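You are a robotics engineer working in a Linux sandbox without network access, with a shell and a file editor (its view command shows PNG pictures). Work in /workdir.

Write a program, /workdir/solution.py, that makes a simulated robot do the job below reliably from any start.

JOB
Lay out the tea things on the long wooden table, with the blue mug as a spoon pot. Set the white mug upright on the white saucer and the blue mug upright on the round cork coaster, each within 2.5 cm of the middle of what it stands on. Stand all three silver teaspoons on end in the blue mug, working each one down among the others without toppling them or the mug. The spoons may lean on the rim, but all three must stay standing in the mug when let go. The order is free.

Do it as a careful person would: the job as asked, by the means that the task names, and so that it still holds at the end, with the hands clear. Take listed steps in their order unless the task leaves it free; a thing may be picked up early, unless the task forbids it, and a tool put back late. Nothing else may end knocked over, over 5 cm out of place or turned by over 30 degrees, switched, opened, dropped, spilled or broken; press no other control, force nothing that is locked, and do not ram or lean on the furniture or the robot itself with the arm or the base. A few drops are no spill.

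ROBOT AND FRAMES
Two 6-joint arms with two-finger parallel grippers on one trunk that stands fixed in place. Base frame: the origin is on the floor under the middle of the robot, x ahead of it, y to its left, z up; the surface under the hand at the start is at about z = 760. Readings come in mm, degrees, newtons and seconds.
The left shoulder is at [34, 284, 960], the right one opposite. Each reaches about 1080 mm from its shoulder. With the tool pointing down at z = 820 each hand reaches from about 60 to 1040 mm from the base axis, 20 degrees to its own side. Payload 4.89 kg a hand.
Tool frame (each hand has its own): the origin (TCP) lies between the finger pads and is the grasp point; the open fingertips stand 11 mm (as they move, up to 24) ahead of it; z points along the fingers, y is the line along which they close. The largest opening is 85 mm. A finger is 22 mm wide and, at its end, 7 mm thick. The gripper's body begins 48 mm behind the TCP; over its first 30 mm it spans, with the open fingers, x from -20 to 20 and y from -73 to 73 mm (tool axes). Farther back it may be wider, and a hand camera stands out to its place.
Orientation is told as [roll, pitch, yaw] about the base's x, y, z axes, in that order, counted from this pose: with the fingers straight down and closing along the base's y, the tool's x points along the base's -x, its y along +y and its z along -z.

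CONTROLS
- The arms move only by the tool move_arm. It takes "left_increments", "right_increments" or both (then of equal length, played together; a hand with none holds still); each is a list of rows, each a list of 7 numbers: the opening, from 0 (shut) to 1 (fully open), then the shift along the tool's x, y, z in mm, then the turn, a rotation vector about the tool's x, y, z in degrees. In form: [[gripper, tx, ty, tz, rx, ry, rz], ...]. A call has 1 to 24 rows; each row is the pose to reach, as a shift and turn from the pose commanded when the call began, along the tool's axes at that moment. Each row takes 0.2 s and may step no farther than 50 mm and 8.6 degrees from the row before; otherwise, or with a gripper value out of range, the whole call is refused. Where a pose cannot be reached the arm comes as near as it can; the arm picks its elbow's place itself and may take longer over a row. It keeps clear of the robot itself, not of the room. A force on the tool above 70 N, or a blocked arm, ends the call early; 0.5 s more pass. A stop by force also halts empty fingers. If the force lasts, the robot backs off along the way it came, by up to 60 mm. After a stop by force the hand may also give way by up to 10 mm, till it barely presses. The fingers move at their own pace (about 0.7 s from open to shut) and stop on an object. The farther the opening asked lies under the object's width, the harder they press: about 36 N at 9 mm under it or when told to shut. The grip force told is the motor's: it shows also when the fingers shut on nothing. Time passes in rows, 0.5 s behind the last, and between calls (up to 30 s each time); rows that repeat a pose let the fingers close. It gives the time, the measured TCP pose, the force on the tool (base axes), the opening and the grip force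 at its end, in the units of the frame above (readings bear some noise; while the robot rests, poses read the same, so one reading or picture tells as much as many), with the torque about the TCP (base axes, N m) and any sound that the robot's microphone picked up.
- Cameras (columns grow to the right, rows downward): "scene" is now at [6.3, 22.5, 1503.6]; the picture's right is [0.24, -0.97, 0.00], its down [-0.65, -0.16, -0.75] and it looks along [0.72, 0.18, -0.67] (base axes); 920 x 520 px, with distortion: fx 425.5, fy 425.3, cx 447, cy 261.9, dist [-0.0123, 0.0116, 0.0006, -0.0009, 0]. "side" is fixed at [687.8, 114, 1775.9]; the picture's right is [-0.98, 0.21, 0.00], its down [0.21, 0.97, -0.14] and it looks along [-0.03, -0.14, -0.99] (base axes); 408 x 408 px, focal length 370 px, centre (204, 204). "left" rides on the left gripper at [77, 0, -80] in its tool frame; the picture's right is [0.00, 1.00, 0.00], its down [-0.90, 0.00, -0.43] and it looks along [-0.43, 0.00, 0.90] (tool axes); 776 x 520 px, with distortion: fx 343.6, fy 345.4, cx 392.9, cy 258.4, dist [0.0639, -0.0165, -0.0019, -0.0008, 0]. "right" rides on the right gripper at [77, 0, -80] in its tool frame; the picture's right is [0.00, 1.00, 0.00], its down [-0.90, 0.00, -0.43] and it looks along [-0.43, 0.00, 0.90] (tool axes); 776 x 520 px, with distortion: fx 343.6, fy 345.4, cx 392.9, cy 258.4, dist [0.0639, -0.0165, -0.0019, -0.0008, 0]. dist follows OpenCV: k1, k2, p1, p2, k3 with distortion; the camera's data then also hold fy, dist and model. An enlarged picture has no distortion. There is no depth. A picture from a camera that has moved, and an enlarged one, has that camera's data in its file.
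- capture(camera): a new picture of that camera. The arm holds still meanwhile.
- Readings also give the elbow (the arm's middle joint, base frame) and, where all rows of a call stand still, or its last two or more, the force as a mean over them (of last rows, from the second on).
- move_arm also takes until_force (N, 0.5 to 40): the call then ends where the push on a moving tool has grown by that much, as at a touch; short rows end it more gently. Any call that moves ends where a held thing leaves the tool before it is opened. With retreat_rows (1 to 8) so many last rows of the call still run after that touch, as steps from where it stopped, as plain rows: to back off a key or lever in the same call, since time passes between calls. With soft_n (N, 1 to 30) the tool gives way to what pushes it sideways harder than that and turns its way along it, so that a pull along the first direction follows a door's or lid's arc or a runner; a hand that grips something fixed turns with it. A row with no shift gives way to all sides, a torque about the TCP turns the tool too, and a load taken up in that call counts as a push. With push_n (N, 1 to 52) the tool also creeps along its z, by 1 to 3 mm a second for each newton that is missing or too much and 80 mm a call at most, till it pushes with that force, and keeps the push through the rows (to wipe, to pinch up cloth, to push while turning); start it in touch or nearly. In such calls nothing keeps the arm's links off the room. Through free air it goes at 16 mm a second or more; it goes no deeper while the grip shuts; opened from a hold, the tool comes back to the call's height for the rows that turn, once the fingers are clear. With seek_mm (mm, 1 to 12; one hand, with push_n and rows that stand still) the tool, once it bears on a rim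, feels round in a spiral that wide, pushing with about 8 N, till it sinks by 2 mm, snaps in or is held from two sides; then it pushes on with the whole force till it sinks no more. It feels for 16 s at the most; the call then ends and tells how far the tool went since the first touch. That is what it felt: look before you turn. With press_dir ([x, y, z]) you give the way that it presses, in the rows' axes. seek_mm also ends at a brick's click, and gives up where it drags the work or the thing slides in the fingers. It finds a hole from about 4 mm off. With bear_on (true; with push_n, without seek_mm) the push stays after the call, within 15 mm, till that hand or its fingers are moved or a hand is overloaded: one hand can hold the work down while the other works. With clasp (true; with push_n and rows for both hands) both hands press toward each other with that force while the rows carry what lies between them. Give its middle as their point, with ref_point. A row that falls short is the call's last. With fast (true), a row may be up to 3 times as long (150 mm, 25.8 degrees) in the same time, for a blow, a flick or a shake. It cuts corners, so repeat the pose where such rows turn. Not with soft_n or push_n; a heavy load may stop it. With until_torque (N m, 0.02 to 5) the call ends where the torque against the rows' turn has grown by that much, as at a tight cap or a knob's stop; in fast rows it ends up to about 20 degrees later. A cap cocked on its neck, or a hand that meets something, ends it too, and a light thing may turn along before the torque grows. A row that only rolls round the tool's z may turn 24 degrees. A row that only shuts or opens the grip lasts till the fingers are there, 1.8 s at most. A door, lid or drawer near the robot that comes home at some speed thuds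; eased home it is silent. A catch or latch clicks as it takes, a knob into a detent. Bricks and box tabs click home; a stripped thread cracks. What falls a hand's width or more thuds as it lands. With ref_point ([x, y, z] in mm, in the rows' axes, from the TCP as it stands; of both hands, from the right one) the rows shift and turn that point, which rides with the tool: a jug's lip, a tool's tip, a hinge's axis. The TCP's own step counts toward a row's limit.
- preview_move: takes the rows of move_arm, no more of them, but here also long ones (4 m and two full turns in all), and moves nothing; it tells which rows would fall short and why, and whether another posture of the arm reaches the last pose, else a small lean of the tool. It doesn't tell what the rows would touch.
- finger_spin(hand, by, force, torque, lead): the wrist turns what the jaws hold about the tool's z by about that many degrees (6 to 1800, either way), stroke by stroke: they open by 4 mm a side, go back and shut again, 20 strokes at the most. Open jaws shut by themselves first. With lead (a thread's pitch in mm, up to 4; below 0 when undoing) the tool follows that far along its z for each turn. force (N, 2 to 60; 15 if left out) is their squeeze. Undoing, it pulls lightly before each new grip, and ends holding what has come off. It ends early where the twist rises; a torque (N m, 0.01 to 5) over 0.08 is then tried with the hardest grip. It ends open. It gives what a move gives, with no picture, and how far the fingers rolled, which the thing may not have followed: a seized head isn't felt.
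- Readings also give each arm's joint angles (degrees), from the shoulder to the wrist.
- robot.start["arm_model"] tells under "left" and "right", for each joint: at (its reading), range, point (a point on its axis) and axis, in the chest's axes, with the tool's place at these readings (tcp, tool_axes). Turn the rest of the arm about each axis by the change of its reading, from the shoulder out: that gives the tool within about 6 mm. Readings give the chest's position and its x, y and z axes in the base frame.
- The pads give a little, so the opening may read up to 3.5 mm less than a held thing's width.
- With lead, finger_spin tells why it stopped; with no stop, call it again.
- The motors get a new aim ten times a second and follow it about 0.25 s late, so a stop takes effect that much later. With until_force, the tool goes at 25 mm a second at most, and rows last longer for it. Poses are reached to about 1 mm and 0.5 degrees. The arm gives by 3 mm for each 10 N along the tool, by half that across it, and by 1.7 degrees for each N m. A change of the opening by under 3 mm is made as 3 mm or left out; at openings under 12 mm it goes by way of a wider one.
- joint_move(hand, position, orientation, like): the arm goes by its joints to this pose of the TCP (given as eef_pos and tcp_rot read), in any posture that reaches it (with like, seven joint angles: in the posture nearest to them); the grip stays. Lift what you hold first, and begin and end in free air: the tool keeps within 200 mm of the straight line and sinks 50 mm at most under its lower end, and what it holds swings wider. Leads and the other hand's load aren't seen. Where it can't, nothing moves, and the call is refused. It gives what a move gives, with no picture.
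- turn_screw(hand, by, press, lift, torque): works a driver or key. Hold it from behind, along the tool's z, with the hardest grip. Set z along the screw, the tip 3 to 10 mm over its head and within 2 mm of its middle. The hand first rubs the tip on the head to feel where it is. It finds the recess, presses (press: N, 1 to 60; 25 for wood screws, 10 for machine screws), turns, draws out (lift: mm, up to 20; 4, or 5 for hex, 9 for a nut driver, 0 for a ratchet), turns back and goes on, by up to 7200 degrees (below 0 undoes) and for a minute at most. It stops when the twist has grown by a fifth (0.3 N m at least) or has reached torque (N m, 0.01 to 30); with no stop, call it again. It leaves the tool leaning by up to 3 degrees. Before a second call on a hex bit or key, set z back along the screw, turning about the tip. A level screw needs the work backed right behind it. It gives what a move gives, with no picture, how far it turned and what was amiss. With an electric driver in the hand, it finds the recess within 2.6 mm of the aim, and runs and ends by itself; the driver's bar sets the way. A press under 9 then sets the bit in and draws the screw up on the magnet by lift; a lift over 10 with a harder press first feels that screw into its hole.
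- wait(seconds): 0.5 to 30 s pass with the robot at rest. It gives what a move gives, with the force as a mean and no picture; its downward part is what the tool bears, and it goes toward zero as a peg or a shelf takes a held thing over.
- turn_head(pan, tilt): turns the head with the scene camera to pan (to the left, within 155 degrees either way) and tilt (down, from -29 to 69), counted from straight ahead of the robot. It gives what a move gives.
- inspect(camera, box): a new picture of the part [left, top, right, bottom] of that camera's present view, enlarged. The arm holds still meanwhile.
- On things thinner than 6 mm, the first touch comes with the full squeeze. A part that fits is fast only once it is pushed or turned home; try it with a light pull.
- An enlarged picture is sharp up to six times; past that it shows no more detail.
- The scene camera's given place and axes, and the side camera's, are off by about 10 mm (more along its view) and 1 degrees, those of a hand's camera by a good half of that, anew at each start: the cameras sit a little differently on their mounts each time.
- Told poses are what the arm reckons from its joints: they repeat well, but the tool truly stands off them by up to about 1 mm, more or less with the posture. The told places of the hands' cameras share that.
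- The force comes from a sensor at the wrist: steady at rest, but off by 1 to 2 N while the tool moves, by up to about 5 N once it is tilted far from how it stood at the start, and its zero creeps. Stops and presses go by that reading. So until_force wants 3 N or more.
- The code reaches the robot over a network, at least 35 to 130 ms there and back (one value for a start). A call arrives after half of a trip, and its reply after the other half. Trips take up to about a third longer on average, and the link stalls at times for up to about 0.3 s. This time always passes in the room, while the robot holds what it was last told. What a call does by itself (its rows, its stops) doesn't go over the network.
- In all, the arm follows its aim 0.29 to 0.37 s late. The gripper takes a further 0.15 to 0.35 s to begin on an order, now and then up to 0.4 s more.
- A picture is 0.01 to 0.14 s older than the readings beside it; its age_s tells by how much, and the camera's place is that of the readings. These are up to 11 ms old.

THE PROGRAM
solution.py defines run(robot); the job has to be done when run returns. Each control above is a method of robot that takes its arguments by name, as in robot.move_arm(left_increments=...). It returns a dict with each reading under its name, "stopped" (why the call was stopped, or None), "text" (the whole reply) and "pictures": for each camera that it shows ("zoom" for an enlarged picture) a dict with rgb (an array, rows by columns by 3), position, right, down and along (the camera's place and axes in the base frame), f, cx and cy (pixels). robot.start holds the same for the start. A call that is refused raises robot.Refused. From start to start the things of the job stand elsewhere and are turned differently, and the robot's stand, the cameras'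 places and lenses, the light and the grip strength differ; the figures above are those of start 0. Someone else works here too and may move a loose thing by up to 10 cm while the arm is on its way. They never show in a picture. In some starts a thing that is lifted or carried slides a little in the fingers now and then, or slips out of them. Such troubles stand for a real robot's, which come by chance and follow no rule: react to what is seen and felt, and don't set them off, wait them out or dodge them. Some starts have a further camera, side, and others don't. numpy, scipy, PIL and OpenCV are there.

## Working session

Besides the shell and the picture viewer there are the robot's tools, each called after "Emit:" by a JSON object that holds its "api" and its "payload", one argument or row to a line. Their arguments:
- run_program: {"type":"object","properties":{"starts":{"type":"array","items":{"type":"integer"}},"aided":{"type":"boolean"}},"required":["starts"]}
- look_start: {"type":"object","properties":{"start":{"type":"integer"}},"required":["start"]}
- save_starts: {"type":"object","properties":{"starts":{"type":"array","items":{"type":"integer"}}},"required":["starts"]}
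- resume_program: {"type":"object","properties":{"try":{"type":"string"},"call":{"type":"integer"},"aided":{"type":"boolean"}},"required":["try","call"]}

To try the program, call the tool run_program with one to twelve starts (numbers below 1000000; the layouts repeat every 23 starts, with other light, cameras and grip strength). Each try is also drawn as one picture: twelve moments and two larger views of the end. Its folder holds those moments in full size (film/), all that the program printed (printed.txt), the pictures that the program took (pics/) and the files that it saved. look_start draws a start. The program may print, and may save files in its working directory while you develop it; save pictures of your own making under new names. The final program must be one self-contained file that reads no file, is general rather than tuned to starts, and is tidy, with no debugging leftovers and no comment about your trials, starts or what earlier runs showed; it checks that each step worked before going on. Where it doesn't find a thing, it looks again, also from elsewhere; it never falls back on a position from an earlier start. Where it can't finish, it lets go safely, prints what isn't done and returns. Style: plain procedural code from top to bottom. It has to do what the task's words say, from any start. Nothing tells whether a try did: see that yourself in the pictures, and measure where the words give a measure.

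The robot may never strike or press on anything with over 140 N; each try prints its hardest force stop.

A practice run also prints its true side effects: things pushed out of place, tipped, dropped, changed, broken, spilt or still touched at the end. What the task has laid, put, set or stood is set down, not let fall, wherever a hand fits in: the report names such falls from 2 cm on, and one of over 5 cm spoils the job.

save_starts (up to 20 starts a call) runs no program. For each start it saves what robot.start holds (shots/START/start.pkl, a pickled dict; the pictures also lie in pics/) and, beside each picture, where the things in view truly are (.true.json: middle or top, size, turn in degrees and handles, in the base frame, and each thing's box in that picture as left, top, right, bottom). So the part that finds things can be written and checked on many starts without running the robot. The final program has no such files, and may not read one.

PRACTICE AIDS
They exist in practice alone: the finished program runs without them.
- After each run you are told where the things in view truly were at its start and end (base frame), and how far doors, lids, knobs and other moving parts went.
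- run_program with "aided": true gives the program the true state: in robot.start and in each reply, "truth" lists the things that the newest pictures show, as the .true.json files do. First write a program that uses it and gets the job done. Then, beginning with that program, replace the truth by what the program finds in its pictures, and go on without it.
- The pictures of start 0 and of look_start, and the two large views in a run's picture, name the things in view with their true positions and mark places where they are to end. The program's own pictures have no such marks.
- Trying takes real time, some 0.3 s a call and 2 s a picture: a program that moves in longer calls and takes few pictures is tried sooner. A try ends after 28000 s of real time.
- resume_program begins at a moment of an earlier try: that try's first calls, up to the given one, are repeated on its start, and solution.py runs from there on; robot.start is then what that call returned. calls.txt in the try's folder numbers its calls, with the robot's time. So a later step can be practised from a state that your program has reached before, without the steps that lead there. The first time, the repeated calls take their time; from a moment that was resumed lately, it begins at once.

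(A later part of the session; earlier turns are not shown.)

Emit:
{"api": "run_program", "payload": {
  "starts": [100,101,102,103,104,105,106,107,108,109,110,111]
}}

```text
start 100: the program ran to its end; ended at 425 s after 202 calls; force stops 0; side effects: none; picture: runs/014_start100/film.png
truly, at the start (base frame, mm): mug middle [706.0, 117.0, 807.0], turned 60.0 degrees; saucer top [550.0, 265.0, 766.0], turned 90.0 degrees; mug middle [353.0, 255.0, 807.0], turned -70.0 degrees; coaster top [347.0, 31.0, 766.0], turned 68.0 degrees; teaspoon middle [358.0, -140.0, 767.0], turned -166.0 degrees; mug top [347.0, 272.0, 767.0], turned -70.0 degrees; teaspoon middle [599.0, -25.0, 767.0], turned 162.0 degrees; teaspoon middle [489.0, -257.0, 767.0], turned -28.0 degrees; kettle lid middle [439.0, 445.0, 975.0], turned to -0.0 degrees (shut 0.0, open 82.0); lid middle [710.0, 390.0, 970.0], turned 100.0 degrees; grey remote fan key middle [681.0, -218.0, 783.0], slid to -0.0 (shut 0.0, open 1.0); grey remote power key middle [661.0, -219.0, 783.0], slid to -0.0 (shut 0.0, open 1.0); grey remote timer key middle [700.0, -217.0, 783.0], slid to -0.0 (shut 0.0, open 1.0); grey remote swing key middle [680.0, -200.0, 783.0], slid to -0.0 (shut 0.0, open 1.0); grey remote mode key middle [661.0, -201.0, 783.0], slid to -0.0 (shut 0.0, open 1.0); grey remote turbo key middle [699.0, -199.0, 783.0], slid to -0.0 (shut 0.0, open 1.0)
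truly, at the end (base frame, mm): mug middle [554.0, 277.0, 814.0], turned 73.0 degrees; saucer top [550.0, 265.0, 766.0], turned 90.0 degrees; mug middle [366.0, 28.0, 813.0], turned 3.0 degrees; coaster top [347.0, 31.0, 766.0], turned 68.0 degrees; teaspoon middle [329.0, 11.0, 838.0], turned 7.0 degrees; mug top [348.0, 27.0, 773.0], turned 3.0 degrees; teaspoon middle [330.0, 25.0, 835.0], turned 13.0 degrees; teaspoon middle [326.0, 44.0, 840.0], turned -48.0 degrees; kettle lid middle [439.0, 445.0, 975.0], turned to -0.0 degrees (shut 0.0, open 82.0); kettle middle [440.0, 473.0, 874.0], turned 90.0 degrees; lid middle [710.0, 390.0, 970.0], turned 100.0 degrees; kettle base middle [440.0, 442.0, 771.0], turned 90.0 degrees
truly, parts that move: kettle lid turns from 0 (shut) to 82 (open) degrees: -0 at the start, -0 to -0 on the way, -0 at the end; grey remote fan key slides from 0 (shut) to 1 (open) mm: -0 at the start, -0 to -0 on the way, -0 at the end; grey remote power key slides from 0 (shut) to 1 (open) mm: -0 at the start, -0 to -0 on the way, -0 at the end; grey remote timer key slides from 0 (shut) to 1 (open) mm: -0 at the start, -0 to -0 on the way, -0 at the end; grey remote swing key slides from 0 (shut) to 1 (open) mm: -0 at the start, -0 to -0 on the way, -0 at the end; grey remote mode key slides from 0 (shut) to 1 (open) mm: -0 at the start, -0 to -0 on the way, -0 at the end; grey remote turbo key slides from 0 (shut) to 1 (open) mm: -0 at the start, -0 to -0 on the way, -0 at the end; grey remote minus key slides from 0 (shut) to 1 (open) mm: -0 at the start, -0 to -0 on the way, -0 at the end
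The tea things are laid out.

start 101: the program ran to its end; ended at 655 s after 294 calls; force stops 0; side effects: none; picture: runs/014_start101/film.png
truly, at the start (base frame, mm): mug middle [550.0, -65.0, 807.0], turned -120.0 degrees; saucer top [700.0, -215.0, 766.0], turned -90.0 degrees; mug middle [870.0, -160.0, 807.0], turned 110.0 degrees; coaster top [906.0, 53.0, 766.0], turned 134.0 degrees; teaspoon middle [890.0, 222.0, 767.0], turned -90.0 degrees; mug top [876.0, -177.0, 767.0], turned 110.0 degrees; teaspoon middle [692.0, 82.0, 767.0], turned -18.0 degrees; teaspoon middle [804.0, 269.0, 767.0], turned -111.0 degrees; kettle lid middle [810.0, -396.0, 975.0], turned to -0.0 degrees (shut 0.0, open 82.0); lid middle [540.0, -340.0, 970.0], turned -80.0 degrees; saucer middle [700.0, -215.0, 770.0], turned -90.0 degrees; water bottle middle [540.0, -340.0, 866.0], turned -80.0 degrees; kettle middle [810.0, -424.0, 874.0], turned -90.0 degrees; tumbler middle [540.0, -210.0, 806.0], turned -90.0 degrees; kettle switch middle [713.0, -448.0, 798.0], turned to 0.0 degrees (shut 0.0, open 14.0); grey remote power key middle [589.0, 268.0, 783.0], slid to -0.0 (shut 0.0, open 1.0)
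truly, at the end (base frame, mm): mug middle [693.0, -229.0, 814.0], turned -112.0 degrees; saucer top [700.0, -215.0, 766.0], turned -90.0 degrees; mug middle [913.0, 75.0, 813.0], turned 64.0 degrees; coaster top [906.0, 53.0, 766.0], turned 135.0 degrees; teaspoon middle [920.0, 73.0, 836.0], turned -144.0 degrees; mug top [905.0, 59.0, 773.0], turned 64.0 degrees; teaspoon middle [931.0, 49.0, 840.0], turned 158.0 degrees; teaspoon middle [929.0, 69.0, 839.0], turned -171.0 degrees; lid middle [540.0, -340.0, 970.0], turned -80.0 degrees; air conditioner switch rocker middle [350.0, -615.0, 1103.0], turned to 7.0 degrees (shut -7.0, open 7.0); water bottle middle [540.0, -340.0, 866.0], turned -80.0 degrees; room thermometer middle [306.0, 350.0, 802.0], turned -90.0 degrees; kettle base plug middle [580.0, -618.0, 930.0], turned 180.0 degrees
truly, parts that move: kettle lid turns from 0 (shut) to 82 (open) degrees: -0 at the start, -0 to -0 on the way, -0 at the end; kettle switch turns from 0 (shut) to 14 (open) degrees: 0 at the start, 0 to 0 on the way, 0 at the end; grey remote power key slides from 0 (shut) to 1 (open) mm: -0 at the start, -0 to -0 on the way, -0 at the end; air conditioner switch rocker turns from -7 (shut) to 7 (open) degrees: 7 at the start, 7 to 7 on the way, 7 at the end; grey remote light key slides from 0 (shut) to 1 (open) mm: -0 at the start, -0 to -0 on the way, -0 at the end; grey remote turbo key slides from 0 (shut) to 1 (open) mm: -0 at the start, -0 to -0 on the way, -0 at the end; grey remote minus key slides from 0 (shut) to 1 (open) mm: -0 at the start, -0 to -0 on the way, -0 at the end; grey remote timer key slides from 0 (shut) to 1 (open) mm: -0 at the start, -0 to -0 on the way, -0 at the end
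The tea things are laid out.

start 102: the program ran to its end; ended at 577 s after 258 calls; force stops 0; side effects: none; picture: runs/014_start102/film.png
truly, at the start (base frame, mm): mug middle [564.0, -103.0, 807.0], turned -120.0 degrees; saucer top [700.0, -265.0, 766.0], turned -90.0 degrees; mug middle [868.0, -262.0, 807.0], turned 110.0 degrees; coaster top [872.0, -111.0, 766.0], turned 155.0 degrees; teaspoon middle [920.0, 165.0, 767.0], turned -93.0 degrees; mug top [874.0, -279.0, 767.0], turned 110.0 degrees; teaspoon middle [580.0, 10.0, 767.0], turned -4.0 degrees; teaspoon middle [820.0, 178.0, 767.0], turned -99.0 degrees; lid middle [540.0, -390.0, 970.0], turned -80.0 degrees; water bottle middle [540.0, -390.0, 866.0], turned -80.0 degrees; kettle lid middle [810.0, -446.0, 975.0], turned to -0.0 degrees (shut 0.0, open 82.0); grey remote plus key middle [590.0, 183.0, 783.0], slid to -0.0 (shut 0.0, open 1.0); grey remote mode key middle [590.0, 201.0, 783.0], slid to -0.0 (shut 0.0, open 1.0); grey remote minus key middle [570.0, 182.0, 783.0], slid to -0.0 (shut 0.0, open 1.0); grey remote power key middle [589.0, 218.0, 783.0], slid to -0.0 (shut 0.0, open 1.0); grey remote swing key middle [570.0, 200.0, 783.0], slid to -0.0 (shut 0.0, open 1.0)
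truly, at the end (base frame, mm): mug middle [692.0, -281.0, 814.0], turned -116.0 degrees; saucer top [700.0, -265.0, 766.0], turned -90.0 degrees; mug middle [869.0, -90.0, 813.0], turned 100.0 degrees; coaster top [872.0, -111.0, 766.0], turned 155.0 degrees; teaspoon middle [889.0, -99.0, 835.0], turned -161.0 degrees; mug top [872.0, -107.0, 773.0], turned 100.0 degrees; teaspoon middle [889.0, -131.0, 841.0], turned 120.0 degrees; teaspoon middle [896.0, -103.0, 838.0], turned -179.0 degrees; lid middle [540.0, -390.0, 970.0], turned -80.0 degrees; air conditioner switch rocker middle [350.0, -665.0, 1103.0], turned to 7.0 degrees (shut -7.0, open 7.0); water bottle middle [540.0, -390.0, 866.0], turned -80.0 degrees; room thermometer middle [306.0, 300.0, 802.0], turned -90.0 degrees; tumbler middle [540.0, -260.0, 806.0], turned -90.0 degrees; kettle base plug middle [580.0, -668.0, 930.0], turned 180.0 degrees
truly, parts that move: kettle lid turns from 0 (shut) to 82 (open) degrees: -0 at the start, -0 to -0 on the way, -0 at the end; grey remote plus key slides from 0 (shut) to 1 (open) mm: -0 at the start, -0 to -0 on the way, -0 at the end; grey remote mode key slides from 0 (shut) to 1 (open) mm: -0 at the start, -0 to -0 on the way, -0 at the end; grey remote minus key slides from 0 (shut) to 1 (open) mm: -0 at the start, -0 to -0 on the way, -0 at the end; grey remote power key slides from 0 (shut) to 1 (open) mm: -0 at the start, -0 to -0 on the way, -0 at the end; grey remote swing key slides from 0 (shut) to 1 (open) mm: -0 at the start, -0 to -0 on the way, -0 at the end; kettle switch turns from 0 (shut) to 14 (open) degrees: 0 at the start, 0 to 0 on the way, 0 at the end; grey remote light key slides from 0 (shut) to 1 (open) mm: -0 at the start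, -0 to -0 on the way, -0 at the end
The tea things are laid out.

start 103: the program ran to its end; ended at 514 s after 239 calls; force stops 0; side effects: none; picture: runs/014_start103/film.png
truly, at the start (base frame, mm): mug middle [493.0, 63.0, 807.0], turned -120.0 degrees; saucer top [700.0, -265.0, 766.0], turned -90.0 degrees; mug middle [870.0, -210.0, 807.0], turned 110.0 degrees; coaster top [897.0, -24.0, 766.0], turned 109.0 degrees; teaspoon middle [890.0, 172.0, 767.0], turned -90.0 degrees; mug top [876.0, -227.0, 767.0], turned 110.0 degrees; teaspoon middle [657.0, 24.0, 767.0], turned -155.0 degrees; teaspoon middle [729.0, 204.0, 767.0], turned -86.0 degrees; lid middle [540.0, -390.0, 970.0], turned -80.0 degrees; water bottle middle [540.0, -390.0, 866.0], turned -80.0 degrees; tumbler middle [540.0, -260.0, 806.0], turned -90.0 degrees; triple-a battery middle [613.0, 323.0, 769.0], turned -92.0 degrees; grey remote power key middle [589.0, 218.0, 783.0], slid to -0.0 (shut 0.0, open 1.0); triple-a battery middle [610.0, 348.0, 769.0], turned -86.0 degrees; grey remote fan key middle [569.0, 217.0, 783.0], slid to -0.0 (shut 0.0, open 1.0); grey remote mode key middle [590.0, 201.0, 783.0], slid to -0.0 (shut 0.0, open 1.0)
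truly, at the end (base frame, mm): mug middle [691.0, -278.0, 814.0], turned -127.0 degrees; saucer top [700.0, -265.0, 766.0], turned -90.0 degrees; mug middle [907.0, -9.0, 813.0], turned 48.0 degrees; coaster top [897.0, -24.0, 766.0], turned 109.0 degrees; teaspoon middle [909.0, -8.0, 835.0], turned -155.0 degrees; mug top [895.0, -22.0, 773.0], turned 48.0 degrees; teaspoon middle [920.0, -37.0, 840.0], turned 146.0 degrees; teaspoon middle [919.0, -18.0, 838.0], turned 176.0 degrees; lid middle [540.0, -390.0, 970.0], turned -80.0 degrees; water bottle middle [540.0, -390.0, 866.0], turned -80.0 degrees; room thermometer middle [306.0, 300.0, 802.0], turned -90.0 degrees; tumbler middle [540.0, -260.0, 806.0], turned -90.0 degrees; kettle base plug middle [580.0, -668.0, 930.0], turned 180.0 degrees
truly, parts that move: grey remote power key slides from 0 (shut) to 1 (open) mm: -0 at the start, -0 to -0 on the way, -0 at the end; grey remote fan key slides from 0 (shut) to 1 (open) mm: -0 at the start, -0 to -0 on the way, -0 at the end; grey remote mode key slides from 0 (shut) to 1 (open) mm: -0 at the start, -0 to -0 on the way, -0 at the end; kettle lid turns from 0 (shut) to 82 (open) degrees: -0 at the start, -0 to -0 on the way, -0 at the end; kettle switch turns from 0 (shut) to 14 (open) degrees: 0 at the start, 0 to 0 on the way, 0 at the end; grey remote light key slides from 0 (shut) to 1 (open) mm: -0 at the start, -0 to -0 on the way, -0 at the end; grey remote turbo key slides from 0 (shut) to 1 (open) mm: -0 at the start, -0 to -0 on the way, -0 at the end; grey remote minus key slides from 0 (shut) to 1 (open) mm: -0 at the start, -0 to -0 on the way, -0 at the end
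The tea things are laid out.

start 104: the program ran to its end; ended at 442 s after 203 calls; force stops 0; side effects: none; picture: runs/014_start104/film.png
truly, at the start (base frame, mm): mug middle [538.0, -15.0, 807.0], turned -120.0 degrees; saucer top [700.0, -165.0, 766.0], turned -90.0 degrees; mug middle [877.0, -133.0, 807.0], turned 110.0 degrees; coaster top [895.0, 123.0, 766.0], turned -93.0 degrees; teaspoon middle [866.0, 280.0, 767.0], turned 27.0 degrees; mug top [883.0, -150.0, 767.0], turned 110.0 degrees; teaspoon middle [580.0, 110.0, 767.0], turned -4.0 degrees; teaspoon middle [700.0, 275.0, 767.0], turned 75.0 degrees; lid middle [540.0, -290.0, 970.0], turned -80.0 degrees; water bottle middle [540.0, -290.0, 866.0], turned -80.0 degrees; grey remote light key middle [552.0, 281.0, 783.0], slid to -0.0 (shut 0.0, open 1.0); grey remote turbo key middle [551.0, 299.0, 783.0], slid to -0.0 (shut 0.0, open 1.0); grey remote timer key middle [550.0, 316.0, 783.0], slid to -0.0 (shut 0.0, open 1.0); grey remote minus key middle [570.0, 282.0, 783.0], slid to -0.0 (shut 0.0, open 1.0); grey remote swing key middle [570.0, 300.0, 783.0], slid to -0.0 (shut 0.0, open 1.0); tumbler middle [540.0, -160.0, 806.0], turned -90.0 degrees
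truly, at the end (base frame, mm): mug middle [695.0, -180.0, 814.0], turned -107.0 degrees; saucer top [700.0, -165.0, 766.0], turned -90.0 degrees; mug middle [877.0, 124.0, 813.0], turned 167.0 degrees; coaster top [895.0, 123.0, 766.0], turned -93.0 degrees; teaspoon middle [917.0, 126.0, 838.0], turned 177.0 degrees; mug top [894.0, 120.0, 773.0], turned 167.0 degrees; teaspoon middle [909.0, 95.0, 841.0], turned 120.0 degrees; teaspoon middle [910.0, 132.0, 836.0], turned -156.0 degrees; air conditioner switch rocker middle [350.0, -565.0, 1103.0], turned to 7.0 degrees (shut -7.0, open 7.0); lid middle [540.0, -290.0, 970.0], turned -80.0 degrees; water bottle middle [540.0, -290.0, 866.0], turned -80.0 degrees; kettle base plug middle [580.0, -568.0, 930.0], turned 180.0 degrees; room thermometer middle [306.0, 400.0, 802.0], turned -90.0 degrees; grey remote timer key middle [550.0, 316.0, 783.0], slid to -0.0 (shut 0.0, open 1.0); grey remote turbo key middle [551.0, 299.0, 783.0], slid to -0.0 (shut 0.0, open 1.0)
truly, parts that move: grey remote light key slides from 0 (shut) to 1 (open) mm: -0 at the start, -0 to -0 on the way, -0 at the end; grey remote turbo key slides from 0 (shut) to 1 (open) mm: -0 at the start, -0 to -0 on the way, -0 at the end; grey remote timer key slides from 0 (shut) to 1 (open) mm: -0 at the start, -0 to -0 on the way, -0 at the end; grey remote minus key slides from 0 (shut) to 1 (open) mm: -0 at the start, -0 to -0 on the way, -0 at the end; grey remote swing key slides from 0 (shut) to 1 (open) mm: -0 at the start, -0 to -0 on the way, -0 at the end; kettle lid turns from 0 (shut) to 82 (open) degrees: -0 at the start, -0 to -0 on the way, -0 at the end; air conditioner switch rocker turns from -7 (shut) to 7 (open) degrees: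 7 at the start, 7 to 7 on the way, 7 at the end; kettle switch turns from 0 (shut) to 14 (open) degrees: 0 at the start, 0 to 0 on the way, 0 at the end
The tea things are laid out.

start 105: the program ran to its end; ended at 426 s after 201 calls; force stops 0; side effects: none; picture: runs/014_start105/film.png
truly, at the start (base frame, mm): mug middle [503.0, -98.0, 807.0], turned -120.0 degrees; saucer top [700.0, -265.0, 766.0], turned -90.0 degrees; mug middle [907.0, -215.0, 807.0], turned 110.0 degrees; coaster top [914.0, -22.0, 766.0], turned 109.0 degrees; teaspoon middle [920.0, 146.0, 767.0], turned -107.0 degrees; mug top [913.0, -232.0, 767.0], turned 110.0 degrees; teaspoon middle [681.0, 46.0, 767.0], turned -26.0 degrees; teaspoon middle [769.0, 214.0, 767.0], turned -67.0 degrees; lid middle [540.0, -390.0, 970.0], turned -80.0 degrees; kettle lid middle [810.0, -446.0, 975.0], turned to -0.0 degrees (shut 0.0, open 82.0); water bottle middle [540.0, -390.0, 866.0], turned -80.0 degrees; grey remote light key middle [551.0, 181.0, 783.0], slid to -0.0 (shut 0.0, open 1.0); grey remote turbo key middle [551.0, 199.0, 783.0], slid to -0.0 (shut 0.0, open 1.0); grey remote minus key middle [570.0, 182.0, 783.0], slid to -0.0 (shut 0.0, open 1.0); grey remote swing key middle [570.0, 200.0, 783.0], slid to -0.0 (shut 0.0, open 1.0); grey remote timer key middle [550.0, 216.0, 783.0], slid to -0.0 (shut 0.0, open 1.0)
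truly, at the end (base frame, mm): mug middle [697.0, -281.0, 814.0], turned -109.0 degrees; saucer top [700.0, -265.0, 766.0], turned -90.0 degrees; mug middle [923.0, -7.0, 813.0], turned 51.0 degrees; coaster top [914.0, -22.0, 766.0], turned 109.0 degrees; teaspoon middle [914.0, -40.0, 835.0], turned 117.0 degrees; mug top [912.0, -21.0, 773.0], turned 51.0 degrees; teaspoon middle [935.0, -13.0, 838.0], turned -179.0 degrees; teaspoon middle [937.0, -35.0, 841.0], turned 148.0 degrees; lid middle [540.0, -390.0, 970.0], turned -80.0 degrees; water bottle middle [540.0, -390.0, 866.0], turned -80.0 degrees; room thermometer middle [306.0, 300.0, 802.0], turned -90.0 degrees; tumbler middle [540.0, -260.0, 806.0], turned -90.0 degrees; kettle base plug middle [580.0, -668.0, 930.0], turned 180.0 degrees
truly, parts that move: kettle lid turns from 0 (shut) to 82 (open) degrees: -0 at the start, -0 to -0 on the way, -0 at the end; grey remote light key slides from 0 (shut) to 1 (open) mm: -0 at the start, -0 to -0 on the way, -0 at the end; grey remote turbo key slides from 0 (shut) to 1 (open) mm: -0 at the start, -0 to -0 on the way, -0 at the end; grey remote minus key slides from 0 (shut) to 1 (open) mm: -0 at the start, -0 to -0 on the way, -0 at the end; grey remote swing key slides from 0 (shut) to 1 (open) mm: -0 at the start, -0 to -0 on the way, -0 at the end; grey remote timer key slides from 0 (shut) to 1 (open) mm: -0 at the start, -0 to -0 on the way, -0 at the end; kettle switch turns from 0 (shut) to 14 (open) degrees: 0 at the start, 0 to 0 on the way, 0 at the end; air conditioner switch rocker turns from -7 (shut) to 7 (open) degrees: 7 at the start, 7 to 7 on the way, 7 at the end
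The tea things are laid out.

start 106: the program ran to its end; ended at 732 s after 336 calls; force stops 0; side effects: none; picture: runs/014_start106/film.png
truly, at the start (base frame, mm): mug middle [657.0, 2.0, 807.0], turned -120.0 degrees; saucer top [750.0, -165.0, 766.0], turned -90.0 degrees; mug middle [920.0, -110.0, 807.0], turned 110.0 degrees; coaster top [837.0, 230.0, 766.0], turned 40.0 degrees; teaspoon middle [980.0, 233.0, 767.0], turned 119.0 degrees; mug top [926.0, -127.0, 767.0], turned 110.0 degrees; teaspoon middle [630.0, 110.0, 767.0], turned -4.0 degrees; teaspoon middle [738.0, 222.0, 767.0], turned 91.0 degrees; lid middle [590.0, -290.0, 970.0], turned -80.0 degrees; water bottle middle [590.0, -290.0, 866.0], turned -80.0 degrees; kettle lid middle [860.0, -346.0, 975.0], turned to -0.0 degrees (shut 0.0, open 82.0); grey remote light key middle [602.0, 281.0, 783.0], slid to -0.0 (shut 0.0, open 1.0); grey remote turbo key middle [601.0, 299.0, 783.0], slid to -0.0 (shut 0.0, open 1.0); grey remote timer key middle [600.0, 316.0, 783.0], slid to -0.0 (shut 0.0, open 1.0); grey remote minus key middle [620.0, 282.0, 783.0], slid to -0.0 (shut 0.0, open 1.0); grey remote swing key middle [620.0, 300.0, 783.0], slid to -0.0 (shut 0.0, open 1.0)
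truly, at the end (base frame, mm): mug middle [742.0, -179.0, 814.0], turned -121.0 degrees; saucer top [750.0, -165.0, 766.0], turned -90.0 degrees; mug middle [822.0, 217.0, 813.0], turned -148.0 degrees; coaster top [837.0, 230.0, 766.0], turned 40.0 degrees; teaspoon middle [856.0, 235.0, 838.0], turned -165.0 degrees; mug top [837.0, 227.0, 773.0], turned -148.0 degrees; teaspoon middle [861.0, 232.0, 838.0], turned -174.0 degrees; teaspoon middle [846.0, 246.0, 836.0], turned -140.0 degrees; air conditioner switch rocker middle [400.0, -565.0, 1103.0], turned to 7.0 degrees (shut -7.0, open 7.0); lid middle [590.0, -290.0, 970.0], turned -80.0 degrees; water bottle middle [590.0, -290.0, 866.0], turned -80.0 degrees; room thermometer middle [356.0, 400.0, 802.0], turned -90.0 degrees; kettle base plug middle [630.0, -568.0, 930.0], turned 180.0 degrees
truly, parts that move: kettle lid turns from 0 (shut) to 82 (open) degrees: -0 at the start, -0 to -0 on the way, -0 at the end; grey remote light key slides from 0 (shut) to 1 (open) mm: -0 at the start, -0 to -0 on the way, -0 at the end; grey remote turbo key slides from 0 (shut) to 1 (open) mm: -0 at the start, -0 to -0 on the way, -0 at the end; grey remote timer key slides from 0 (shut) to 1 (open) mm: -0 at the start, -0 to -0 on the way, -0 at the end; grey remote minus key slides from 0 (shut) to 1 (open) mm: -0 at the start, -0 to -0 on the way, -0 at the end; grey remote swing key slides from 0 (shut) to 1 (open) mm: -0 at the start, -0 to -0 on the way, -0 at the end; kettle switch turns from 0 (shut) to 14 (open) degrees: 0 at the start, 0 to 0 on the way, 0 at the end; air conditioner switch rocker turns from -7 (shut) to 7 (open) degrees: 7 at the start, 7 to 7 on the way, 7 at the end
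The tea things are laid out.

start 107: the program ran to its end; ended at 424 s after 201 calls; force stops 0; side effects: none; picture: runs/014_start107/film.png
truly, at the start (base frame, mm): mug middle [618.0, -28.0, 807.0], turned -120.0 degrees; saucer top [700.0, -215.0, 766.0], turned -90.0 degrees; mug middle [879.0, -199.0, 807.0], turned 110.0 degrees; coaster top [896.0, -12.0, 766.0], turned -101.0 degrees; teaspoon middle [890.0, 222.0, 767.0], turned -90.0 degrees; mug top [885.0, -216.0, 767.0], turned 110.0 degrees; teaspoon middle [734.0, 134.0, 767.0], turned 90.0 degrees; teaspoon middle [754.0, 261.0, 767.0], turned 10.0 degrees; kettle lid middle [810.0, -396.0, 975.0], turned to -0.0 degrees (shut 0.0, open 82.0); lid middle [540.0, -340.0, 970.0], turned -80.0 degrees; kettle middle [810.0, -424.0, 874.0], turned -90.0 degrees; kettle switch middle [713.0, -448.0, 798.0], turned to 0.0 degrees (shut 0.0, open 14.0); water bottle middle [540.0, -340.0, 866.0], turned -80.0 degrees; kettle base plug middle [580.0, -618.0, 930.0], turned 180.0 degrees; grey remote power key middle [589.0, 268.0, 783.0], slid to -0.0 (shut 0.0, open 1.0); grey remote fan key middle [569.0, 267.0, 783.0], slid to -0.0 (shut 0.0, open 1.0)
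truly, at the end (base frame, mm): mug middle [695.0, -228.0, 814.0], turned -115.0 degrees; saucer top [700.0, -215.0, 766.0], turned -90.0 degrees; mug middle [888.0, -30.0, 813.0], turned -120.0 degrees; coaster top [896.0, -12.0, 766.0], turned -101.0 degrees; teaspoon middle [914.0, -5.0, 835.0], turned -166.0 degrees; mug top [897.0, -15.0, 773.0], turned -120.0 degrees; teaspoon middle [923.0, -26.0, 841.0], turned 161.0 degrees; teaspoon middle [920.0, -10.0, 837.0], turned 177.0 degrees; lid middle [540.0, -340.0, 970.0], turned -80.0 degrees; water bottle middle [540.0, -340.0, 866.0], turned -80.0 degrees; room thermometer middle [306.0, 350.0, 802.0], turned -90.0 degrees; kettle base plug middle [580.0, -618.0, 930.0], turned 180.0 degrees; grey remote timer key middle [550.0, 266.0, 783.0], slid to -0.0 (shut 0.0, open 1.0)
truly, parts that move: kettle lid turns from 0 (shut) to 82 (open) degrees: -0 at the start, -0 to -0 on the way, -0 at the end; kettle switch turns from 0 (shut) to 14 (open) degrees: 0 at the start, 0 to 0 on the way, 0 at the end; grey remote power key slides from 0 (shut) to 1 (open) mm: -0 at the start, -0 to -0 on the way, -0 at the end; grey remote fan key slides from 0 (shut) to 1 (open) mm: -0 at the start, -0 to -0 on the way, -0 at the end; air conditioner switch rocker turns from -7 (shut) to 7 (open) degrees: 7 at the start, 7 to 7 on the way, 7 at the end; grey remote light key slides from 0 (shut) to 1 (open) mm: -0 at the start, -0 to -0 on the way, -0 at the end; grey remote turbo key slides from 0 (shut) to 1 (open) mm: -0 at the start, -0 to -0 on the way, -0 at the end; grey remote minus key slides from 0 (shut) to 1 (open) mm: -0 at the start, -0 to -0 on the way, -0 at the end
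The tea things are laid out.

start 108: the program ran to its end; ended at 424 s after 201 calls; force stops 0; side effects: none; picture: runs/014_start108/film.png
truly, at the start (base frame, mm): mug middle [494.0, -94.0, 807.0], turned -120.0 degrees; saucer top [700.0, -265.0, 766.0], turned -90.0 degrees; mug middle [904.0, -227.0, 807.0], turned 110.0 degrees; coaster top [918.0, 8.0, 766.0], turned -43.0 degrees; teaspoon middle [890.0, 172.0, 767.0], turned -90.0 degrees; mug top [910.0, -244.0, 767.0], turned 110.0 degrees; teaspoon middle [621.0, 6.0, 767.0], turned -91.0 degrees; teaspoon middle [697.0, 94.0, 767.0], turned 98.0 degrees; lid middle [540.0, -390.0, 970.0], turned -80.0 degrees; water bottle middle [540.0, -390.0, 866.0], turned -80.0 degrees; grey remote plus key middle [590.0, 183.0, 783.0], slid to -0.0 (shut 0.0, open 1.0); grey remote minus key middle [570.0, 182.0, 783.0], slid to -0.0 (shut 0.0, open 1.0); grey remote mode key middle [589.0, 201.0, 783.0], slid to -0.0 (shut 0.0, open 1.0); grey remote swing key middle [570.0, 200.0, 783.0], slid to -0.0 (shut 0.0, open 1.0); grey remote light key middle [551.0, 181.0, 783.0], slid to -0.0 (shut 0.0, open 1.0); grey remote power key middle [589.0, 219.0, 783.0], slid to -0.0 (shut 0.0, open 1.0)
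truly, at the end (base frame, mm): mug middle [697.0, -282.0, 814.0], turned -109.0 degrees; saucer top [700.0, -265.0, 766.0], turned -90.0 degrees; mug middle [927.0, 22.0, 813.0], turned 56.0 degrees; coaster top [918.0, 8.0, 766.0], turned -43.0 degrees; teaspoon middle [936.0, 9.0, 835.0], turned -173.0 degrees; mug top [917.0, 7.0, 773.0], turned 56.0 degrees; teaspoon middle [936.0, -15.0, 841.0], turned 129.0 degrees; teaspoon middle [939.0, 3.0, 837.0], turned 164.0 degrees; lid middle [540.0, -390.0, 970.0], turned -80.0 degrees; water bottle middle [540.0, -390.0, 866.0], turned -80.0 degrees; room thermometer middle [306.0, 300.0, 802.0], turned -90.0 degrees; tumbler middle [540.0, -260.0, 806.0], turned -90.0 degrees; kettle base plug middle [580.0, -668.0, 930.0], turned -180.0 degrees
truly, parts that move: grey remote plus key slides from 0 (shut) to 1 (open) mm: -0 at the start, -0 to -0 on the way, -0 at the end; grey remote minus key slides from 0 (shut) to 1 (open) mm: -0 at the start, -0 to -0 on the way, -0 at the end; grey remote mode key slides from 0 (shut) to 1 (open) mm: -0 at the start, -0 to -0 on the way, -0 at the end; grey remote swing key slides from 0 (shut) to 1 (open) mm: -0 at the start, -0 to -0 on the way, -0 at the end; grey remote light key slides from 0 (shut) to 1 (open) mm: -0 at the start, -0 to -0 on the way, -0 at the end; grey remote power key slides from 0 (shut) to 1 (open) mm: -0 at the start, -0 to -0 on the way, -0 at the end; kettle lid turns from 0 (shut) to 82 (open) degrees: -0 at the start, -0 to -0 on the way, -0 at the end; kettle switch turns from 0 (shut) to 14 (open) degrees: 0 at the start, 0 to 0 on the way, 0 at the end
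The tea things are laid out.

start 109: the program ran to its end; ended at 519 s after 252 calls; force stops 0; side effects: none; picture: runs/014_start109/film.png
truly, at the start (base frame, mm): mug middle [555.0, -48.0, 807.0], turned -120.0 degrees; saucer top [700.0, -215.0, 766.0], turned -90.0 degrees; mug middle [874.0, -207.0, 807.0], turned 110.0 degrees; coaster top [919.0, 1.0, 766.0], turned -9.0 degrees; teaspoon middle [890.0, 222.0, 767.0], turned -90.0 degrees; mug top [880.0, -224.0, 767.0], turned 110.0 degrees; teaspoon middle [638.0, 120.0, 767.0], turned -112.0 degrees; teaspoon middle [737.0, 173.0, 767.0], turned 74.0 degrees; kettle lid middle [810.0, -396.0, 975.0], turned to -0.0 degrees (shut 0.0, open 82.0); lid middle [540.0, -340.0, 970.0], turned -80.0 degrees; kettle middle [810.0, -424.0, 874.0], turned -90.0 degrees; grey remote power key middle [589.0, 268.0, 783.0], slid to -0.0 (shut 0.0, open 1.0); triple-a battery middle [613.0, 373.0, 769.0], turned -92.0 degrees; grey remote mode key middle [590.0, 251.0, 783.0], slid to -0.0 (shut 0.0, open 1.0); triple-a battery middle [610.0, 398.0, 769.0], turned -86.0 degrees; grey remote plus key middle [590.0, 233.0, 783.0], slid to -0.0 (shut 0.0, open 1.0)
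truly, at the end (base frame, mm): mug middle [693.0, -231.0, 814.0], turned -116.0 degrees; saucer top [700.0, -215.0, 766.0], turned -90.0 degrees; mug middle [909.0, -16.0, 813.0], turned -123.0 degrees; coaster top [919.0, 1.0, 766.0], turned -9.0 degrees; teaspoon middle [926.0, -14.0, 833.0], turned 96.0 degrees; mug top [919.0, -1.0, 773.0], turned -123.0 degrees; teaspoon middle [946.0, -12.0, 841.0], turned 151.0 degrees; teaspoon middle [935.0, -19.0, 838.0], turned 127.0 degrees; lid middle [540.0, -340.0, 970.0], turned -80.0 degrees; air conditioner switch rocker middle [350.0, -615.0, 1103.0], turned to 7.0 degrees (shut -7.0, open 7.0); water bottle middle [540.0, -340.0, 866.0], turned -80.0 degrees; room thermometer middle [306.0, 350.0, 802.0], turned -90.0 degrees; kettle base plug middle [580.0, -618.0, 930.0], turned 180.0 degrees
truly, parts that move: kettle lid turns from 0 (shut) to 82 (open) degrees: -0 at the start, -0 to -0 on the way, -0 at the end; grey remote power key slides from 0 (shut) to 1 (open) mm: -0 at the start, -0 to -0 on the way, -0 at the end; grey remote mode key slides from 0 (shut) to 1 (open) mm: -0 at the start, -0 to -0 on the way, -0 at the end; grey remote plus key slides from 0 (shut) to 1 (open) mm: -0 at the start, -0 to -0 on the way, -0 at the end; kettle switch turns from 0 (shut) to 14 (open) degrees: 0 at the start, 0 to 0 on the way, 0 at the end; grey remote timer key slides from 0 (shut) to 1 (open) mm: -0 at the start, -0 to -0 on the way, -0 at the end; air conditioner switch rocker turns from -7 (shut) to 7 (open) degrees: 7 at the start, 7 to 7 on the way, 7 at the end; grey remote light key slides from 0 (shut) to 1 (open) mm: -0 at the start, -0 to -0 on the way, -0 at the end
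The tea things are laid out.

start 110: the program ran to its end; ended at 570 s after 273 calls; force stops 0; side effects: none; picture: runs/014_start110/film.png
truly, at the start (base frame, mm): mug middle [509.0, 0.0, 807.0], turned -120.0 degrees; saucer top [700.0, -165.0, 766.0], turned -90.0 degrees; mug middle [874.0, -168.0, 807.0], turned 110.0 degrees; coaster top [695.0, 191.0, 766.0], turned -178.0 degrees; teaspoon middle [880.0, 329.0, 767.0], turned -86.0 degrees; mug top [880.0, -185.0, 767.0], turned 110.0 degrees; teaspoon middle [637.0, 17.0, 767.0], turned -56.0 degrees; teaspoon middle [685.0, 337.0, 767.0], turned 89.0 degrees; lid middle [540.0, -290.0, 970.0], turned -80.0 degrees; grey remote power key middle [589.0, 318.0, 783.0], slid to -0.0 (shut 0.0, open 1.0); grey remote fan key middle [569.0, 317.0, 783.0], slid to -0.0 (shut 0.0, open 1.0); grey remote mode key middle [590.0, 301.0, 783.0], slid to -0.0 (shut 0.0, open 1.0); grey remote timer key middle [550.0, 316.0, 783.0], slid to -0.0 (shut 0.0, open 1.0); grey remote swing key middle [570.0, 300.0, 783.0], slid to -0.0 (shut 0.0, open 1.0); grey remote plus key middle [590.0, 283.0, 783.0], slid to -0.0 (shut 0.0, open 1.0); grey remote turbo key middle [551.0, 299.0, 783.0], slid to -0.0 (shut 0.0, open 1.0)
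truly, at the end (base frame, mm): mug middle [697.0, -179.0, 814.0], turned -105.0 degrees; saucer top [700.0, -165.0, 766.0], turned -90.0 degrees; mug middle [700.0, 177.0, 813.0], turned -67.0 degrees; coaster top [695.0, 191.0, 766.0], turned -178.0 degrees; teaspoon middle [716.0, 203.0, 837.0], turned 163.0 degrees; mug top [693.0, 193.0, 773.0], turned -67.0 degrees; teaspoon middle [722.0, 188.0, 841.0], turned -175.0 degrees; teaspoon middle [701.0, 211.0, 835.0], turned -149.0 degrees; air conditioner switch rocker middle [350.0, -565.0, 1103.0], turned to 7.0 degrees (shut -7.0, open 7.0); lid middle [540.0, -290.0, 970.0], turned -80.0 degrees; water bottle middle [540.0, -290.0, 866.0], turned -80.0 degrees; kettle base plug middle [580.0, -568.0, 930.0], turned 180.0 degrees; room thermometer middle [306.0, 400.0, 802.0], turned -90.0 degrees
truly, parts that move: grey remote power key slides from 0 (shut) to 1 (open) mm: -0 at the start, -0 to -0 on the way, -0 at the end; grey remote fan key slides from 0 (shut) to 1 (open) mm: -0 at the start, -0 to -0 on the way, -0 at the end; grey remote mode key slides from 0 (shut) to 1 (open) mm: -0 at the start, -0 to -0 on the way, -0 at the end; grey remote timer key slides from 0 (shut) to 1 (open) mm: -0 at the start, -0 to -0 on the way, -0 at the end; grey remote swing key slides from 0 (shut) to 1 (open) mm: -0 at the start, -0 to -0 on the way, -0 at the end; grey remote plus key slides from 0 (shut) to 1 (open) mm: -0 at the start, -0 to -0 on the way, -0 at the end; grey remote turbo key slides from 0 (shut) to 1 (open) mm: -0 at the start, -0 to -0 on the way, -0 at the end; kettle lid turns from 0 (shut) to 82 (open) degrees: -0 at the start, -0 to -0 on the way, -0 at the end
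The tea things are laid out.

start 111: the program ran to its end; ended at 1113 s after 493 calls; force stops 0; side effects: none; picture: runs/014_start111/film.png
truly, at the start (base frame, mm): mug middle [554.0, -92.0, 807.0], turned -120.0 degrees; saucer top [700.0, -265.0, 766.0], turned -90.0 degrees; mug middle [870.0, -227.0, 807.0], turned 110.0 degrees; coaster top [911.0, -62.0, 766.0], turned 12.0 degrees; teaspoon middle [890.0, 172.0, 767.0], turned -90.0 degrees; mug top [876.0, -244.0, 767.0], turned 110.0 degrees; teaspoon middle [580.0, 10.0, 767.0], turned -4.0 degrees; teaspoon middle [757.0, 154.0, 767.0], turned 171.0 degrees; lid middle [540.0, -390.0, 970.0], turned -80.0 degrees; water bottle middle [540.0, -390.0, 866.0], turned -80.0 degrees; tumbler middle [540.0, -260.0, 806.0], turned -90.0 degrees; grey remote plus key middle [590.0, 183.0, 783.0], slid to -0.0 (shut 0.0, open 1.0); grey remote minus key middle [570.0, 182.0, 783.0], slid to -0.0 (shut 0.0, open 1.0); grey remote mode key middle [590.0, 201.0, 783.0], slid to -0.0 (shut 0.0, open 1.0); grey remote swing key middle [570.0, 200.0, 783.0], slid to -0.0 (shut 0.0, open 1.0); grey remote light key middle [551.0, 181.0, 783.0], slid to -0.0 (shut 0.0, open 1.0)
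truly, at the end (base frame, mm): mug middle [692.0, -280.0, 814.0], turned -119.0 degrees; saucer top [700.0, -265.0, 766.0], turned -90.0 degrees; mug middle [912.0, -44.0, 813.0], turned 83.0 degrees; coaster top [911.0, -62.0, 766.0], turned 12.0 degrees; teaspoon middle [914.0, -86.0, 838.0], turned 125.0 degrees; mug top [909.0, -62.0, 773.0], turned 83.0 degrees; teaspoon middle [909.0, -80.0, 835.0], turned 94.0 degrees; teaspoon middle [934.0, -76.0, 840.0], turned 148.0 degrees; lid middle [540.0, -390.0, 970.0], turned -80.0 degrees; air conditioner switch rocker middle [350.0, -665.0, 1103.0], turned to 7.0 degrees (shut -7.0, open 7.0); water bottle middle [540.0, -390.0, 866.0], turned -80.0 degrees; room thermometer middle [306.0, 300.0, 802.0], turned -90.0 degrees; tumbler middle [540.0, -260.0, 806.0], turned -90.0 degrees; kettle base plug middle [580.0, -668.0, 930.0], turned 180.0 degrees
truly, parts that move: grey remote plus key slides from 0 (shut) to 1 (open) mm: -0 at the start, -0 to -0 on the way, -0 at the end; grey remote minus key slides from 0 (shut) to 1 (open) mm: -0 at the start, -0 to -0 on the way, -0 at the end; grey remote mode key slides from 0 (shut) to 1 (open) mm: -0 at the start, -0 to -0 on the way, -0 at the end; grey remote swing key slides from 0 (shut) to 1 (open) mm: -0 at the start, -0 to -0 on the way, -0 at the end; grey remote light key slides from 0 (shut) to 1 (open) mm: -0 at the start, -0 to -0 on the way, -0 at the end; kettle lid turns from 0 (shut) to 82 (open) degrees: -0 at the start, -0 to -0 on the way, -0 at the end; air conditioner switch rocker turns from -7 (shut) to 7 (open) degrees: 7 at the start, 7 to 7 on the way, 7 at the end; grey remote turbo key slides from 0 (shut) to 1 (open) mm: -0 at the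 start, -0 to -0 on the way, -0 at the end
The tea things are laid out.
```

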